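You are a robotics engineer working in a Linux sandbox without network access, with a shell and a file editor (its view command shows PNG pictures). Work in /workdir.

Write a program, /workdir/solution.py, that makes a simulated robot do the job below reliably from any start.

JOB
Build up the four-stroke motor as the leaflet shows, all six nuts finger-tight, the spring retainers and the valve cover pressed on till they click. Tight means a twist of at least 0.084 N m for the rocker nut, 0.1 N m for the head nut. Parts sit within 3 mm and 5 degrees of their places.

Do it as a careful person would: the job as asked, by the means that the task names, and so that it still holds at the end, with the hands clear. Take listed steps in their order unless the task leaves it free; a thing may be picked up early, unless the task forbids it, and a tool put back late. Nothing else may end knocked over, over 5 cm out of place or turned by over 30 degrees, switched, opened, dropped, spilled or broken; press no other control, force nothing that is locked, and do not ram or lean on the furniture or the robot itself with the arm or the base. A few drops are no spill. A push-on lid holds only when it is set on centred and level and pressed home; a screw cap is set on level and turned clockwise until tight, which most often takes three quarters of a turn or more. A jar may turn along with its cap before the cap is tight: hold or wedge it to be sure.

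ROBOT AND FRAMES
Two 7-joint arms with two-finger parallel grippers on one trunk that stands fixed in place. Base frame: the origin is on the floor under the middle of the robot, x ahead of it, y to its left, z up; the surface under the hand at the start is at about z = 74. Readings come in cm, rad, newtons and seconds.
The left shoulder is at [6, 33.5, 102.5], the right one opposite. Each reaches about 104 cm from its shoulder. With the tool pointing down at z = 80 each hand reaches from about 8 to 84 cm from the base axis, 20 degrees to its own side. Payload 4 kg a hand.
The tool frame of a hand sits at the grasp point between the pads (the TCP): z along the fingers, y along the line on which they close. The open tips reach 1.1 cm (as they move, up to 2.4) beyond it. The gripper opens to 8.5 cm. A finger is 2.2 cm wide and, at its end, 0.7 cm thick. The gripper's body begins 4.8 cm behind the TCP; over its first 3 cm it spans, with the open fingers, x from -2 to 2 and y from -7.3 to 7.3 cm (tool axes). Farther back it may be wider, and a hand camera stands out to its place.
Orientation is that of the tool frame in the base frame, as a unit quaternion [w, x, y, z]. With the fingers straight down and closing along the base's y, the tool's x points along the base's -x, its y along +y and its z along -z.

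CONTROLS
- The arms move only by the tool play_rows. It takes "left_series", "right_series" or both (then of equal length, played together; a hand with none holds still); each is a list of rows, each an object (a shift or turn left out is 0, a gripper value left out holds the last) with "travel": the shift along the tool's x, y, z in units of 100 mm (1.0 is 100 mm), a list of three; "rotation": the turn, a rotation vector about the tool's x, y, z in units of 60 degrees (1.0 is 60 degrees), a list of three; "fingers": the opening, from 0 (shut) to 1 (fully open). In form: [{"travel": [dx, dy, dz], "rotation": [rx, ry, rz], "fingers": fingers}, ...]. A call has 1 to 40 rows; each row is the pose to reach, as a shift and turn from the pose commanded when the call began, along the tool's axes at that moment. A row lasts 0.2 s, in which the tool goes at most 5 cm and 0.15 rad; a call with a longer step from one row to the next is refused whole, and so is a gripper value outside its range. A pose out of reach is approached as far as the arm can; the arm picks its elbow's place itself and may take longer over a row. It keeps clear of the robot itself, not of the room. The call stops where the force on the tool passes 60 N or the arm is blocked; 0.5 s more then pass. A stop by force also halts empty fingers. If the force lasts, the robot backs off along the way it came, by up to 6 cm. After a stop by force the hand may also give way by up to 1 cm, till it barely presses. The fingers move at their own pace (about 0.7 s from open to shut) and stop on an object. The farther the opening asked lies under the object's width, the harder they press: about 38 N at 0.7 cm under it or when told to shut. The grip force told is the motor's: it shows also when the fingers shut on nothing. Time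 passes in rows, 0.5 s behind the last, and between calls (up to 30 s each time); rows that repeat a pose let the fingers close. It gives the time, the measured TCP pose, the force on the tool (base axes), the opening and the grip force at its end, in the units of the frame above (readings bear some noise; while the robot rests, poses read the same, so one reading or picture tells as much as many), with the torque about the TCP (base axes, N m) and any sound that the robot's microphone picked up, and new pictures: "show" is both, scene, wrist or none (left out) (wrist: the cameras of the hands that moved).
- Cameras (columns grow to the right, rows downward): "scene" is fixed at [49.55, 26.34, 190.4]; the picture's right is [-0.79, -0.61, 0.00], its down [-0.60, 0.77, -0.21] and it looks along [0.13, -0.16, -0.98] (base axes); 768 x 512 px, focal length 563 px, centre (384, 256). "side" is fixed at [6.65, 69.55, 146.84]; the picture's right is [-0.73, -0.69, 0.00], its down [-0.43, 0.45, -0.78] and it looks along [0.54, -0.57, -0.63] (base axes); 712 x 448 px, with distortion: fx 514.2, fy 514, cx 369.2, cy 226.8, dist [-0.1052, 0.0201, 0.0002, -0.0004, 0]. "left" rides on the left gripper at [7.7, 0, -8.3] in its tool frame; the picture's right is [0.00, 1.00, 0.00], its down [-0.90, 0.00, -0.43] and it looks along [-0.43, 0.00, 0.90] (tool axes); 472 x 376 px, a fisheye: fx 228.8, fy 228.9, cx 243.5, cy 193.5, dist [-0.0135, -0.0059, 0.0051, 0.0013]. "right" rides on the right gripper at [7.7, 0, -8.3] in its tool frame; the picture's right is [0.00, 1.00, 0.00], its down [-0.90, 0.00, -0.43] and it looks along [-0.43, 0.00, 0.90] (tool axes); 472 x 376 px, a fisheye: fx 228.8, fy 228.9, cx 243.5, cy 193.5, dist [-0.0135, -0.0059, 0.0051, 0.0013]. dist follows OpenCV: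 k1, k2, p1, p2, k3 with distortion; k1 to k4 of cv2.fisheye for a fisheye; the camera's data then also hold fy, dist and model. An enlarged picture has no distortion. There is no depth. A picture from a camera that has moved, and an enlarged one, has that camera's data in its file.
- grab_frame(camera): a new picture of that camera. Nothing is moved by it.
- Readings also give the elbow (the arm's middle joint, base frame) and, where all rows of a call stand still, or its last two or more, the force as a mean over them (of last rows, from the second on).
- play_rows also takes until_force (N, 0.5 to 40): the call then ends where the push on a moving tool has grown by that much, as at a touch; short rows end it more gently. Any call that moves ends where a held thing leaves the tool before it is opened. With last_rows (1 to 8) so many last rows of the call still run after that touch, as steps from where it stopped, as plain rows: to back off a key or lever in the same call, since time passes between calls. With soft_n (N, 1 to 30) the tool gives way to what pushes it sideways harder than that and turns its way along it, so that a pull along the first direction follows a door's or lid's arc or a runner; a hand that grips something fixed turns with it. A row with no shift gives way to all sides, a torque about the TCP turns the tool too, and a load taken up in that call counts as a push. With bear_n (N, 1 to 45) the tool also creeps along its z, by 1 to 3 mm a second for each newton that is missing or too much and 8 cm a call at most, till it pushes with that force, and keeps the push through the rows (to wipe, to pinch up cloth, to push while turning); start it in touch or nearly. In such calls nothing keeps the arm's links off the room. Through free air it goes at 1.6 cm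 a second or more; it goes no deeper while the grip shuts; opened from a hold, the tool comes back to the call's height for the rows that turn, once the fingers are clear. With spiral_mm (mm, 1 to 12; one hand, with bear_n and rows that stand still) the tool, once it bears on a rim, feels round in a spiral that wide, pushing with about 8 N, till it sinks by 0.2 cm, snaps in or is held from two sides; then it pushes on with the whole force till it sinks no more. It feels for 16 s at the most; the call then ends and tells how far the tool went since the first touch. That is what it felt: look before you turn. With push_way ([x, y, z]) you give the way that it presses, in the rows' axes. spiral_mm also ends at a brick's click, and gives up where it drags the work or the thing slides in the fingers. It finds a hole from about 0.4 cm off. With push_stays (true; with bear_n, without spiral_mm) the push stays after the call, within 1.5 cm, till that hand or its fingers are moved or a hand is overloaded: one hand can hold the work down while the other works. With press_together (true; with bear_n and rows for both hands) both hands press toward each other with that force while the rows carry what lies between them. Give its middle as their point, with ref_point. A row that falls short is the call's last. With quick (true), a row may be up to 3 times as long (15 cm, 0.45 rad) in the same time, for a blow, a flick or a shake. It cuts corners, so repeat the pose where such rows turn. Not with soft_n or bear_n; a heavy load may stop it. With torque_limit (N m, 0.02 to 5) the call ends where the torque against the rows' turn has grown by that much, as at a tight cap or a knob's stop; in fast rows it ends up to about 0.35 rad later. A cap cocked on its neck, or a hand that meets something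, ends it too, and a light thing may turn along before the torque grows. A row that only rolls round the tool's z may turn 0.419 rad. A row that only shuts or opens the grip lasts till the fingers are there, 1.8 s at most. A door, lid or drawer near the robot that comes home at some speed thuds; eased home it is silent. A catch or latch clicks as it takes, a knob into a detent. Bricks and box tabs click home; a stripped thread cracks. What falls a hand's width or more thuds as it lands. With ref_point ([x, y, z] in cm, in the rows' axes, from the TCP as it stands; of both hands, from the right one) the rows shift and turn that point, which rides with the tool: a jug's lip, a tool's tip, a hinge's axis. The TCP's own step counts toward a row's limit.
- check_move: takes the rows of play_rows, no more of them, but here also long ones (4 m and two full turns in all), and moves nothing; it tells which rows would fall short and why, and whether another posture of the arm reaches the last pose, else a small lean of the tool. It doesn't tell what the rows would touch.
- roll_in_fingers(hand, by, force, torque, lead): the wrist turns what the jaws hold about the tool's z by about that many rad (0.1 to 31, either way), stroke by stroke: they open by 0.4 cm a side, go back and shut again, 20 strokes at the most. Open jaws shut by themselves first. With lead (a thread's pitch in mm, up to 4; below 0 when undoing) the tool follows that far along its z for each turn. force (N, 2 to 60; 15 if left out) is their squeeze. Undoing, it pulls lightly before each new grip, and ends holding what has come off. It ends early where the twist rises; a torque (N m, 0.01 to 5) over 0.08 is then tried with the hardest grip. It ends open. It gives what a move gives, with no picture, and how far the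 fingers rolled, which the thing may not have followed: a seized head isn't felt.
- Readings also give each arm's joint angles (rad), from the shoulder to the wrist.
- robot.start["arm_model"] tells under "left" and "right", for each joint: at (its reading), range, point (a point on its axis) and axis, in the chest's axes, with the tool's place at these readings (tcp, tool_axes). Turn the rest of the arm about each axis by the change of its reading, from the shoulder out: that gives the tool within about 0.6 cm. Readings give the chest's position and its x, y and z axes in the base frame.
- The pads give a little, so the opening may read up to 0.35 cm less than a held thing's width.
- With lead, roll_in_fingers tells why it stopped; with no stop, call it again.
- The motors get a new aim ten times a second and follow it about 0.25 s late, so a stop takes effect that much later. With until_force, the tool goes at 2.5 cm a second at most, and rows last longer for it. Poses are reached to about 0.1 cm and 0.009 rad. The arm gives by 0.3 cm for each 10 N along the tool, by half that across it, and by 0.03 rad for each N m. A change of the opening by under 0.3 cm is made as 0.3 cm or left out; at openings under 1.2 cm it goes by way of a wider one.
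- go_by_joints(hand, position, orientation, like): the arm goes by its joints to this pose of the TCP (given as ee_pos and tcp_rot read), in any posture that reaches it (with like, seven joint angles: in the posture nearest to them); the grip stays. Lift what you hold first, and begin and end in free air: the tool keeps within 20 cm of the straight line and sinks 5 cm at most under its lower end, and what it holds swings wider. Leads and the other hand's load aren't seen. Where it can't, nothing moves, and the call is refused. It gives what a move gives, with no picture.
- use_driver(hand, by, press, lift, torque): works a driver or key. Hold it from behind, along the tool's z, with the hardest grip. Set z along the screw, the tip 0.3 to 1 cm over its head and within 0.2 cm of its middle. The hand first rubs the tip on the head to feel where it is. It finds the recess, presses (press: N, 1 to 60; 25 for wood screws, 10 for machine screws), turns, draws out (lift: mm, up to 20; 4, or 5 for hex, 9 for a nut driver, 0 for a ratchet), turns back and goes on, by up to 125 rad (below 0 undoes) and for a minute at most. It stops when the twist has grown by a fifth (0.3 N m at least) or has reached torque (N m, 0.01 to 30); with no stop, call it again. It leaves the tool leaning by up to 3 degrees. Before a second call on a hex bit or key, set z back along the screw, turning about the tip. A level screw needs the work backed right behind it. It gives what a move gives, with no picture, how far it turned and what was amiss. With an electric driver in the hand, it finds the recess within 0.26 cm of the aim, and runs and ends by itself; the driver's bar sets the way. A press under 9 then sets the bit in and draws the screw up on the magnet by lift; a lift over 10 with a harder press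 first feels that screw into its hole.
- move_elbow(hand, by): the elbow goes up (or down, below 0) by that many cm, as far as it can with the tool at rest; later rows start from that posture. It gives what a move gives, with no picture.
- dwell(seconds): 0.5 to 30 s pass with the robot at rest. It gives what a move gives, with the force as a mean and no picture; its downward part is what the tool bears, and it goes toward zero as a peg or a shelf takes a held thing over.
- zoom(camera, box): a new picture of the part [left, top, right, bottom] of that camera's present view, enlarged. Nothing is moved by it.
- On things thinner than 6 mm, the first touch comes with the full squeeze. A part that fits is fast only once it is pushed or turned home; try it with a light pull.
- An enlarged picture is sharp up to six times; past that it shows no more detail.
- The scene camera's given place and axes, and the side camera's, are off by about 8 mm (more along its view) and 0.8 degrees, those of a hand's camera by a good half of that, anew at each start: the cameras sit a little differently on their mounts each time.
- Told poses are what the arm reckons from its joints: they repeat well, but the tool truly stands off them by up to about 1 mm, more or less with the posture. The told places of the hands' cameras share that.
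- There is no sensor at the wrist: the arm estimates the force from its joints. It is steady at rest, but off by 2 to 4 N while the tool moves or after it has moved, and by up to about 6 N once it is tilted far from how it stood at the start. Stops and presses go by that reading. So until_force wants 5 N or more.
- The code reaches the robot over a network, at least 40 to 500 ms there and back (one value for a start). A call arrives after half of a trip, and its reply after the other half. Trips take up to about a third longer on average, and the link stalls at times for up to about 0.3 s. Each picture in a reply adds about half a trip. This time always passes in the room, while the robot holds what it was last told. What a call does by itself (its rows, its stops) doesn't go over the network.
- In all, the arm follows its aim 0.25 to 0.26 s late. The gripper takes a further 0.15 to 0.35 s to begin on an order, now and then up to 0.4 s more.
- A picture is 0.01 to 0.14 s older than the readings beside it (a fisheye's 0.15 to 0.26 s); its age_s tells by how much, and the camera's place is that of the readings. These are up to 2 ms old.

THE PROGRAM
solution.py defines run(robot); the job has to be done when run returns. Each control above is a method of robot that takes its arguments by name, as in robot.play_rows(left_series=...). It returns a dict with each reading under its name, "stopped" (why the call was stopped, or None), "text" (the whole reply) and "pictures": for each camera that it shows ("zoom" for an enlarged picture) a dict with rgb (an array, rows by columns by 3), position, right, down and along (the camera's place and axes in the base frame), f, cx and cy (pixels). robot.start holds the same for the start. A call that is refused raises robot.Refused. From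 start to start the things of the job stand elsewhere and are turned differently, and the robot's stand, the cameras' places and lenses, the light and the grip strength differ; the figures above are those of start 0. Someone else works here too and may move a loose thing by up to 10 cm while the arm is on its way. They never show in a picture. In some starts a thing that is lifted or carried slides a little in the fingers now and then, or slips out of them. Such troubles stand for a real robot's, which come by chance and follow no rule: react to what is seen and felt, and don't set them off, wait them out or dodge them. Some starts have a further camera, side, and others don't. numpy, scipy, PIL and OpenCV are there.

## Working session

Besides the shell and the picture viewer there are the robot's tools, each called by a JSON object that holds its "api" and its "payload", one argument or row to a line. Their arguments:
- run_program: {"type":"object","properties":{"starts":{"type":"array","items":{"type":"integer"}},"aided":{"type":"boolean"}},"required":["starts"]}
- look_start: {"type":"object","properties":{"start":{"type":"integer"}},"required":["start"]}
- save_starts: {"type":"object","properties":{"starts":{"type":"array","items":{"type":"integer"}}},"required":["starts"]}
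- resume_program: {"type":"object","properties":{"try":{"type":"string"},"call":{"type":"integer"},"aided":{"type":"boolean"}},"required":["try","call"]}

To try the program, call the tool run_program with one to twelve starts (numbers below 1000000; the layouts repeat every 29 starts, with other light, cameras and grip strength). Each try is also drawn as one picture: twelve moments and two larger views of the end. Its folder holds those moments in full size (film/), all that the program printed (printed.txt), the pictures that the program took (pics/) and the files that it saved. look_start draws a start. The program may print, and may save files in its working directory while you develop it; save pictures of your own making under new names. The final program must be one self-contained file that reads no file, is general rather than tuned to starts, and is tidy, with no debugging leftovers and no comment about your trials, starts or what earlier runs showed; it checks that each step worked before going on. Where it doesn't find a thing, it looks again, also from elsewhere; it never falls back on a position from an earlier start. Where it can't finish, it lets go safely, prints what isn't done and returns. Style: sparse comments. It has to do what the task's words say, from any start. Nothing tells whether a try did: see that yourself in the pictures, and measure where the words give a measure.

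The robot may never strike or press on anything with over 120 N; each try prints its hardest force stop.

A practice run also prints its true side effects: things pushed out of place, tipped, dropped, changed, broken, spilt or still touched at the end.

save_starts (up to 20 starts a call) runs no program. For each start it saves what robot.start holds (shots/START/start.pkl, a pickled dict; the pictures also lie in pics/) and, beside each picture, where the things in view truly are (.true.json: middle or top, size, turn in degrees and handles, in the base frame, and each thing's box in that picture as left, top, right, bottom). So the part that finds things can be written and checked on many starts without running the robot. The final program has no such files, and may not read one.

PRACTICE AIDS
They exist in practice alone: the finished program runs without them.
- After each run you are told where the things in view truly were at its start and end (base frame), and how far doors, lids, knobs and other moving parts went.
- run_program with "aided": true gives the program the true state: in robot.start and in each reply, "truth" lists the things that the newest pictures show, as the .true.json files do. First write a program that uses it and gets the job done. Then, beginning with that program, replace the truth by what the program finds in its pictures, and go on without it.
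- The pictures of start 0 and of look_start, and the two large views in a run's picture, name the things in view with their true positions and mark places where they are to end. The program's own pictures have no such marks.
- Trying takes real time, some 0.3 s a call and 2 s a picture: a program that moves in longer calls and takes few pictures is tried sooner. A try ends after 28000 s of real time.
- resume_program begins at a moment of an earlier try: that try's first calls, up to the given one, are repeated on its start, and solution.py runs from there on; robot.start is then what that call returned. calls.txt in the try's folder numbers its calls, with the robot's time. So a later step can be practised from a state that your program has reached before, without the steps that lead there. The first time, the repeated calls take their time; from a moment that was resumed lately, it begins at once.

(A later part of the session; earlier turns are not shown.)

View /workdir/v/a.png

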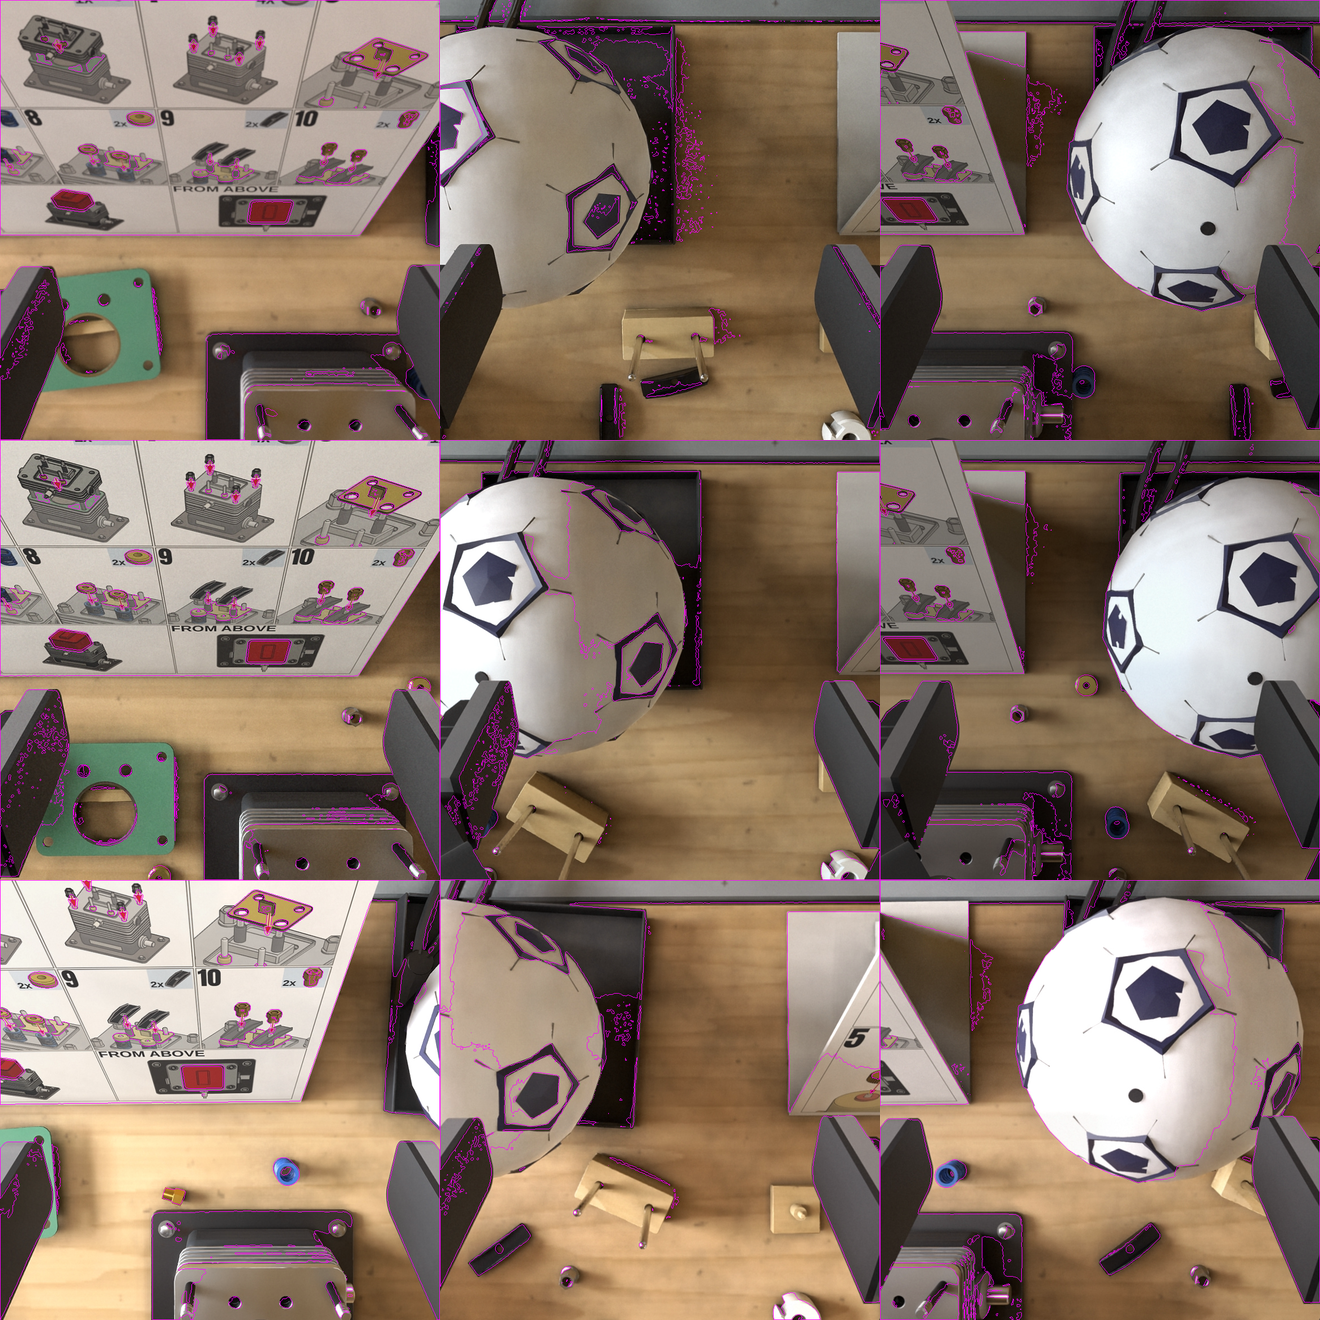

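```bash
cd /workdir; ls; wc -l src/*.py
```

```text
dev
pics
runs
shots
solution.py
src
start0
tr.py
v
  106 src/10_geom.py
  270 src/15_shape.py
   85 src/17_kinds.py
  141 src/20_view.py
   71 src/25_fit.py
   86 src/27_detect.py
  193 src/30_arm.py
   84 src/40_terrain.py
   89 src/50_plan.py
  211 src/60_bench.py
  254 src/70_job.py
 1590 total
```

```bash
cd /workdir; cat src/10_geom.py src/15_shape.py src/17_kinds.py
```

```text
"""Builds up the four-stroke motor with both arms, guided by the hand cameras. Lengths in cm."""
import itertools
from dataclasses import dataclass, field
from functools import cached_property, lru_cache

import cv2
import numpy as np
from scipy import ndimage
from scipy.spatial import ConvexHull
from scipy.spatial.transform import Rotation

TABLE = 74.0
EX, EY, UP = np.eye(3)


class Trouble(Exception):
    """A step did not work out."""


class Lost(Trouble):
    """The held part has left the fingers."""


# ---------------------------------------------------------------- geometry

def vec(*values):
    return np.array(values, float)


def norm(v):
    return float(np.linalg.norm(v))


def unit(v):
    return v / (np.linalg.norm(v, axis=-1, keepdims=True) + 1e-12)


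def turn(rotvec):
    return Rotation.from_rotvec(rotvec).as_matrix()


def rotvec(R):
    return Rotation.from_matrix(R).as_rotvec()


def tipping(a, b):
    """The shortest turn that takes direction a to direction b."""
    axis = np.cross(a, b)
    return turn(unit(axis) * np.arctan2(norm(axis), a @ b))


def about_z(angle):
    c, s = np.cos(angle), np.sin(angle)
    return np.array([[c, -s, 0], [s, c, 0], [0, 0, 1]])


def wrap(angle, period=2 * np.pi):
    return (angle + period / 2) % period - period / 2


def heading(v):
    return float(np.arctan2(v[1], v[0]))


class Pose:
    def __init__(self, p=(0, 0, 0), R=None):
        self.p = np.array(p, float)
        self.R = np.eye(3) if R is None else R

    def __matmul__(self, other):
        return Pose(self(other.p), self.R @ other.R)

    def __call__(self, points):
        return np.asarray(points, float) @ self.R.T + self.p

    def inv(self):
        return Pose(-self.R.T @ self.p, self.R.T)

    def moved(self, shift):
        return Pose(self.p + shift, self.R)

    def raised(self, height):
        return self.moved(height * UP)

    def turned(self, R, centre=None):
        centre = self.p if centre is None else centre
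        return Pose(centre + R @ (self.p - centre), R @ self.R)

    @property
    def yaw(self):
        return heading(self.R[:, 0])


def flat(x, y, z, yaw=0.0):
    return Pose((x, y, z), about_z(yaw))


def downward(yaw, tilt=0.0):
    """Tool axes with the fingers down. At yaw 0 the camera is on the robot's side; tilt raises it."""
    return about_z(yaw) @ np.diag([-1.0, 1.0, -1.0]) @ turn(tilt * EY)


def tip_depth(width):
    return np.sqrt(5.75 ** 2 - (width / 2 - 0.57) ** 2) - 3.3


# ---------------------------------------------------------------- shapes

def ring(r, n, x=0.0, y=0.0):
    angle = (np.arange(n) + 0.5) * 2 * np.pi / n
    return np.column_stack([x + r * np.cos(angle), y + r * np.sin(angle)])


def oblong(x0, x1, y0, y1, r=0.0):
    corners = [(x1 - r, y1 - r), (x0 + r, y1 - r), (x0 + r, y0 + r), (x1 - r, y0 + r)]
    angles = np.pi / 2 * (np.linspace(0, 1, 4) if r else vec(0))
    return np.array([(x + r * np.cos(a), y + r * np.sin(a))
                     for i, (x, y) in enumerate(corners) for a in angles + i * np.pi / 2])


def level(points, z):
    return np.column_stack([points, np.full(len(points), z)])


def pairs(x, *ys):
    return [(side * x, y) for y in ys for side in (-1, 1)]


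class Shape:
    """Convex bodies, with the edges and round flanks that show on them."""

    def __init__(self, step):
        self.step, self.bodies, self.edges, self.tubes, self.balls = step, [], [], [], []

    def line(self, a, b):
        a, b = np.array(a, float), np.array(b, float)
        n = max(1, round(norm(b - a) / self.step))
        return np.stack([a + (b - a) * (np.arange(n)[:, None] + 0.5) / n, np.tile(unit(b - a), (n, 1))], axis=1)

    def trace(self, points, closed=True):
        for a, b in zip(points, list(points[1:]) + [points[0]] * closed):
            self.edges.extend(self.line(a, b))
        return self

    def hole(self, x, y, r, *heights):
        spokes = level(ring(1, max(12, round(6.3 * r / self.step))), 0)
        self.edges += [(vec(x, y, z) + r * s, np.cross(UP, s)) for z in heights for s in spokes]
        return self

    def solid(self, *corners):
        self.bodies.append(np.vstack(corners).astype(float))
        return self

    def prism(self, polygon, z0, z1):
        low, high = level(polygon, z0), level(polygon, z1)
        if len(polygon) <= 6:
            for a, b in zip(low, high):
                self.edges.extend(self.line(a, b))
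        return self.trace(low).trace(high).solid(low, high)

    def peg(self, x, y, r, z0, z1):
        self.tubes.append((vec(x, y, z0), vec(x, y, z1), r))
        return self.hole(x, y, r, z0, z1).solid(*(level(ring(r, 16 if r > 0.8 else 8, x, y), z) for z in (z0, z1)))

    def add(self, other, pose):
        self.bodies += [pose(body) for body in other.bodies]
        self.edges += [(pose(point), pose.R @ tangent) for point, tangent in other.edges]
        self.tubes += [(pose(a), pose(b), r) for a, b, r in other.tubes]
        return self

    @cached_property
    def corners(self):
        return np.vstack(self.bodies)

    @cached_property
    def centre(self):
        return (self.corners.min(axis=0) + self.corners.max(axis=0)) / 2

    @cached_property
    def radius(self):
        return float(np.linalg.norm(self.corners - self.centre, axis=1).max())

    @cached_property
    def planes(self):
        faces = [np.unique(ConvexHull(body).equations.round(4) + 0.0, axis=0) for body in self.bodies]
        return np.float32(np.vstack(faces)), np.cumsum([0] + [len(f) for f in faces[:-1]])

    @cached_property
    def fixed_edges(self):
        return np.array(self.edges).reshape(-1, 2, 3)

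    @cached_property
    def skin(self):
        """Points all over its surface, a step apart."""
        points = []
        for body in self.bodies:
            for triangle in body[ConvexHull(body).simplices]:
                n = int(np.ceil(np.linalg.norm(triangle - np.roll(triangle, 1, axis=0), axis=1).max() / self.step))
                points.append(np.array([(i, j, n - i - j) for i in range(n + 1) for j in range(n + 1 - i)]) / n @ triangle)
        points = np.vstack(self.bodies + points)
        return points[np.unique((points / self.step).round(), axis=0, return_index=True)[1]]

    def hides(self, points, eye, skin=-0.025):
        hidden = np.zeros(len(points), bool)
        near = np.linalg.norm(np.cross(unit(points - eye), self.centre - eye), axis=1) < self.radius + 0.1
        if near.any():
            planes, first = self.planes
            height = planes[:, :3] @ np.float32(points[near].T) + planes[:, 3:] - np.float32(skin)
            fall = height - (planes @ np.float32([*eye, 1]) - np.float32(skin))[:, None] + np.float32(1e-6)
            enter = np.maximum.reduceat(np.where(fall > 0, height / fall, 0), first)
            leave = np.minimum.reduceat(np.where(fall < 0, height / fall, 1), first)
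            hidden[near] = (np.maximum(enter, 0) < leave).any(axis=0)
        return hidden

    def outline(self, eye, most=2000):
        """Points and tangents of all that shows from the eye."""
        edges = [self.fixed_edges]
        for a, b, r in self.tubes:
            axis = (b - a) / norm(b - a)
            across = eye - a - axis * (axis @ (eye - a))
            if norm(across) > r + 0.15 * norm(eye - b):
                c, across, along = r / norm(across), across / norm(across), self.line(a, b)
                aside = np.sqrt(1 - c * c) * (axis[[1, 2, 0]] * across[[2, 0, 1]] - axis[[2, 0, 1]] * across[[1, 2, 0]])
                edges += [along + np.array([r * (c * across + side * aside), 0 * UP]) for side in (-1, 1)]
        for centre, r in self.balls:
            sight = unit(eye - centre)
            spokes = level(ring(1, 32), 0) @ tipping(UP, sight).T
            edges.append(np.stack([centre + r * spokes, np.cross(sight, spokes)], axis=1))
        edges = np.concatenate(edges)
        edges = edges[np.linspace(0, len(edges) - 1, min(len(edges), most)).astype(int)]
        edges = edges[~self.hides(edges[:, 0], eye)]
        return edges[:, 0], edges[:, 1]


ALONG_X = Pose(R=turn(np.pi / 2 * EY))
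ALONG_Y = Pose(R=turn(-np.pi / 2 * EX))
UPSIDE_DOWN = Pose(R=turn(np.pi * EY))

# The motor's frame lies on the table under the block: x along its long side, y toward the push rods.
BLOCK_TOP, DECK = 9.2, 12.4
STUDS, ROD_HOLES = pairs(5.2, 3.8, -3.8), pairs(1.9, 2.6)
ROCKER_STUDS, VALVES = pairs(1.9, 0.0), pairs(1.9, -2.6)
HEXAGON = ring(0.75, 6)
ROD_LENGTH = 11.1


def block_shape():
    shape = Shape(0.3).prism(oblong(-9.5, 9.5, -6.6, 6.6, 0.8), 0, 0.7)
    top = oblong(-6.4, 6.4, -5.2, 5.2, 1.0)
    shape.trace(level(top, BLOCK_TOP)).solid(level(top, 0.7), level(top, BLOCK_TOP))
    shape.hole(0, -1.3, 2.6, BLOCK_TOP)
    for x, y in ROD_HOLES:
        shape.hole(x, y, 0.46, BLOCK_TOP)
    for x, y in STUDS:
        shape.peg(x, y, 0.39, BLOCK_TOP, BLOCK_TOP + 3.0).peg(x, y, 0.37, BLOCK_TOP + 3.0, BLOCK_TOP + 4.0)
    for x, y in pairs(8.0, 5.0, -5.0):
        shape.solid(*(level(ring(0.8, 8, x, y), z) for z in (0.7, 1.4)))
    return shape.add(Shape(0.3).peg(0, 0, 1.9, 6.0, 6.7).peg(0, 0, 0.7, 6.7, 8.7), ALONG_X.raised(2.95))


def gasket_shape():
    shape = Shape(0.25).prism(oblong(-6.3, 6.3, -5.1, 5.1, 1.0), 0, 0.2)
    shape.hole(0, -1.3, 2.7, 0.2).hole(0, -1.3, 3.0, 0.2)
    for (x, y), r in zip(STUDS + ROD_HOLES, [0.47] * 4 + [0.6] * 2):
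        shape.hole(x, y, r, 0.2)
    return shape


def valve_gear_shape(step):
    """The inner part of the head."""
    shape = Shape(step).solid(*(level(oblong(-6.4, 6.4, -5.2, 5.2, 1.0), z) for z in (0, 3.0)))
    shape.prism(oblong(-2.7, 2.7, -1.1, 1.7), 3.0, 4.25).trace(level(oblong(-2.55, 2.55, -0.95, 1.55), 4.4))
    shape.trace(level(oblong(-3.33, 3.33, -4.0, 4.0, 0.4), 3.47))
    for wall in ((3.2, 3.5, -4.1, 4.1), (-3.5, -3.2, -4.1, 4.1), (-3.4, 3.4, 3.85, 4.15), (-3.4, 3.4, -4.15, -3.85)):
        shape.solid(level(oblong(*wall), 3.0), level(oblong(*wall), 3.47))
    for x, y in ROD_HOLES:
        shape.hole(x, y, 0.5, 3.0)
    for x, y in ROCKER_STUDS:
        shape.peg(x, y, 0.5, 4.4, 6.35).peg(x, y, 0.3, 6.35, 7.38).peg(x, y, 0.21, 7.38, 7.5)
    for x, y in VALVES:
        shape.peg(x, y, 0.6, 3.0, 3.7).peg(x, y, 0.3, 3.8, 6.35).peg(x, y, 0.21, 6.35, 6.45)
    return shape


def head_shape():
    shape, top = valve_gear_shape(0.25), oblong(-6.4, 6.4, -5.2, 5.2, 1.0)
    shape.trace(level(top, 3.0)).trace(level(top, 0))
    for x, y in STUDS:
        shape.hole(x, y, 0.47, 3.0)
    plug = Shape(0.25).peg(0, 0, 0.8, -6.0, -5.2).peg(0, 0, 0.52, -7.8, -6.0).peg(0, 0, 0.2, -8.6, -7.8)
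    ports = Shape(0.25).peg(0, 0, 1.0, 6.4, 7.0).peg(0, 0, 1.0, -7.0, -6.4)
    return shape.add(plug, ALONG_Y.raised(1.5)).add(ports, ALONG_X.moved(vec(0, -1.3, 1.5)))


def stud_ends_shape():
    """The block's studs where they stand out of the head."""
    shape = Shape(0.05)
    for x, y in STUDS:
        shape.hole(x, y, 0.47, 3.0).peg(x, y, 0.38, 3.0, 3.7).hole(x, y, 0.29, 3.9)
    return shape


def plate_shape():
    shape = Shape(0.15).prism(oblong(-2.8, 2.8, -0.9, 3.4, 0.4), 0, 0.25)
    for (x, y), r in zip(ROCKER_STUDS + ROD_HOLES, (0.58, 0.58, 0.41, 0.41)):
        shape.hole(x, y, r, 0.25)
    return shape.prism(oblong(-0.65, 0.65, 0.6, 0.9), 0.25, 1.7)


def rod_shape():
    shape, ends = Shape(0.2), (0.3 * UP, (ROD_LENGTH - 0.3) * UP)
    shape.tubes, shape.balls = [(*ends, 0.3)], [(end, 0.3) for end in ends]
    return shape.solid(*(level(ring(0.3, 12), z) for z in (0.3, ROD_LENGTH - 0.3)), [0 * UP, ROD_LENGTH * UP])


def rocker_shape():
    shape = Shape(0.15).prism(oblong(-0.85, 0.85, -3.2, 3.2, 0.3), 0, 0.25).hole(0, 0, 0.35, 0, 0.25)
    side = [(0, -3.0), (-0.6, -3.0), (-1.2, -1.0), (-1.2, 1.0), (-0.6, 3.0), (0, 3.0)]
    return shape.add(Shape(0.15).prism(side, 0.65, 0.85).prism(side, -0.85, -0.65), ALONG_X)


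def cover_shape():
    shape = Shape(0.2).prism(oblong(-3.8, 3.8, -4.5, 4.5, 0.75), 0, 6.13)
    return shape.prism(oblong(-1.2, 1.2, -2.8, 2.8, 0.35), 6.2, 7.3).trace(level(oblong(-0.9, 0.9, -2.5, 2.5), 7.6))


def head_nut_shape():
    return Shape(0.1).peg(0, 0, 0.85, 0, 0.15).prism(HEXAGON, 0.15, 1.6).hole(0, 0, 0.44, 0, 1.6)


def rocker_nut_shape():
    return Shape(0.1).peg(0, 0, 0.55, 0, 0.98).prism(HEXAGON, 0.98, 1.89).hole(0, 0, 0.33, 0, 1.89)


def retainer_shape():
    return Shape(0.1).peg(0, 0, 1.05, 0, 0.6).hole(0, 0, 0.9, 0.75).solid(level(ring(1.05, 16), 0.6), level(ring(0.9, 16), 0.75)).hole(0, 0, 0.33, 0, 0.75)


@lru_cache(maxsize=None)
def pads_shape(width):
    """The finger pads as the hand camera sees them."""
    shape, tip = Shape(0.2), tip_depth(width) - 0.42
    root = tip - 3.37
    for side in (-1, 1):
        inner, rubber, outer = side * (width / 2 + vec(0, 0.15, 0.65))
        for x, y in ((1.1, outer), (1.1, rubber), (-1.1, inner)):
            shape.trace([(x, y, root + 0.1), (x, y, tip - 0.1)], False)
        for z in (root, tip):
            shape.add(Shape(0.05).trace([(1.1, rubber, z), (1.1, outer, z)], False), Pose())
        shape.solid(*(level(oblong(-1.1, 1.1, inner, outer), z) for z in (root, tip)))
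    return shape


@lru_cache(maxsize=None)
def finger_shape(width):
    shape, tip = Shape(0.3), tip_depth(width)

    def section(x, y0, y1, z):
        return level(oblong(-x, x, y0, y1), z)

    for side in (-1, 1):
        inner, outer, bracket, knee, elbow = side * (width / 2 + vec(0, 0.65, 1.3, 3.05, 6.4 - 0.4 * width))
        shape.solid(section(1.1, inner, outer, tip), section(1.1, inner, outer, tip - 3.75))
        shape.solid(section(0.7, outer, bracket, tip - 0.65), section(1.35, inner, knee, tip - 4.5))
        shape.solid(section(1.35, inner, knee, tip - 4.5), section(1.9, side * 0.5, elbow, -6.0), section(1.9, side * 0.5, elbow, -8.0))
    return shape


@lru_cache(maxsize=None)
def wrist_shape():
    shape = Shape(1.2)
    for box, z0, z1 in (((-2, 2, -4.1, 4.1), -8.3, -4.8), ((-5.5, 9.8, -2.2, 2.2), -12.5, -8.0), ((0, 8, -4.6, 4.6), -18, -13)):
        shape.solid(level(oblong(*box), z0), level(oblong(*box), z1))
    return shape.solid(level(ring(4.0, 12), -8.3), level(ring(4.8, 12), -13), level(ring(4.8, 12), -34))


# ---------------------------------------------------------------- the parts

UPRIGHT = Pose()
ON_ITS_SIDE = ALONG_X


@dataclass
class Grip:
    """Where the pads take a part. They close along its y, turned by yaw, and stay above the floor."""
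    centre: tuple
    yaw: float
    width: float
    floor: float
    slant: float
    pinch: float = 0.8
    gap: float = 1.0
    turning: bool = False


@dataclass(eq=False)
class Kind:
    name: str
    count: int
    colour: str
    size: float
    shape: Shape
    period: float = 2 * np.pi
    grips: tuple = ()
    laid_out: Pose = UPRIGHT
    fallen: tuple = ()

    def resting(self, attitude):
        """The pose over the table's origin in which it rests in that attitude."""
        corners = attitude(self.shape.corners)
        middle = attitude(self.shape.centre)
        return attitude.moved(vec(-middle[0], -middle[1], attitude.p[2] - corners[:, 2].min()))

    def guesses(self, spot, attitude, grain):
        period = self.period if abs(attitude.R[2, 2]) > 0.9 else 2 * np.pi
        yaws = np.linspace(0, period, max(1, int(period * self.shape.radius / grain / 2.2)), endpoint=False)
        return [flat(spot[0], spot[1], TABLE, yaw) @ self.resting(attitude) for yaw in yaws]


@dataclass(eq=False)
class Part:
    kind: Kind
    pose: Pose
    quality: float = 0.0
    mounted: bool = False

    @property
    def body(self):
        return self.kind.shape, self.pose

    @property
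    def centre(self):
        return self.pose(self.kind.shape.centre)


ACROSS = np.pi / 2
BLOCK = Kind("block", 1, "grey", 8.5, block_shape())
HOLDER = Kind("rod holder", 1, "pale", 3.0, Shape(0.2).prism(oblong(-3.9, 3.9, -1.8, 1.8), 0, 3.6), np.pi)
PEG_STAND = Kind("peg stand", 1, "pale", 2.2, Shape(0.2).prism(oblong(-2.2, 2.2, -2.2, 2.2), 0, 1.2).peg(0, 0, 0.6, 1.2, 3.0), ACROSS)
GASKET = Kind("gasket", 1, "green", 6.0, gasket_shape(), laid_out=UPRIGHT.raised(1.6), fallen=(UPRIGHT,), grips=(
    Grip((0, 3.14, 0.1), 0, 3.9, -0.3, 9, 0.4, 0.9),
    *(Grip((x, -1.3, 0.1), ACROSS, 3.82, -0.3, 9, 0.4, 0.9) for x in (-4.38, 4.38))))
HEAD = Kind("head", 1, "grey", 6.5, head_shape(), grips=(
    Grip((0, 0.3, 3.8), 0, 2.8, 3.2, 4, gap=1.4), Grip((0, 0.3, 4.0), ACROSS, 5.4, 3.6, 12)))
HEAD_NUT = Kind("head nut", 4, "grey", 0.85, head_nut_shape(), np.pi / 3, fallen=(ON_ITS_SIDE, UPSIDE_DOWN), grips=(
    Grip((0, 0, 1.2), ACROSS, 1.3, 0.7, 6, 0.3, 1.1), Grip((0, 0, 1.0), 0, 1.5, 0.15, 0, 0.5, turning=True)))
PLATE = Kind("guide plate", 1, "brass", 2.7, plate_shape(), grips=(Grip((0, 0.75, 1.15), 0, 0.3, 0.5, 20, gap=1.3),))
ROD = Kind("push rod", 2, "grey", 1.4, rod_shape(), 0, fallen=(ON_ITS_SIDE,), grips=(
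    Grip((0, 0, 10.55), 0, 0.6, 9.6, 45, gap=1.6), Grip((0, 0, 10.0), 0, 0.6, 8.8, 55, gap=1.4, turning=True)))
SPRING = Kind("spring", 2, "blue", 1.1, Shape(0.1).peg(0, 0, 1.0, 0, 2.4).hole(0, 0, 0.72, 0, 2.4), 0, fallen=(ON_ITS_SIDE,), grips=(
    Grip((0, 0, 1.85), 0, 2.0, 1.3, 16, 0.3), Grip((0, 0, 1.5), 0, 2.0, 0.15, 0, 0.3, turning=True)))
RETAINER = Kind("retainer", 2, "brass", 1.05, retainer_shape(), 0, fallen=(UPSIDE_DOWN,), grips=(
    Grip((0, 0, 0.4), 0, 2.1, 0.2, 9), Grip((0, 0, 0.4), 0, 2.1, 0.1, 0, turning=True)))
ROCKER = Kind("rocker", 2, "grey", 1.9, rocker_shape(), np.pi, fallen=(ON_ITS_SIDE, UPSIDE_DOWN), grips=(
    Grip((0, 0, 0.75), ACROSS, 1.7, 0.2, 20), Grip((0, 0, 0.45), 0, 6.4, 0.1, 0, turning=True)))
ROCKER_NUT = Kind("rocker nut", 2, "brass", 0.9, rocker_nut_shape(), np.pi / 3, laid_out=ON_ITS_SIDE, fallen=(UPRIGHT, UPSIDE_DOWN), grips=(
    Grip((0, 0, 1.55), ACROSS, 1.3, 1.12, 6, 0.3, 1.1), Grip((0, 0, 1.43), 0, 1.5, 0.15, 0, 0.5, turning=True)))
COVER = Kind("cover", 1, "red", 4.8, cover_shape(), np.pi, grips=(Grip((0, 0, 6.9), ACROSS, 2.4, 6.35, 25, gap=1.4),))
LARGE, SMALL = (BLOCK, HEAD, GASKET, COVER, PLATE, HOLDER, PEG_STAND), (ROCKER, SPRING, RETAINER, ROCKER_NUT, HEAD_NUT)
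```

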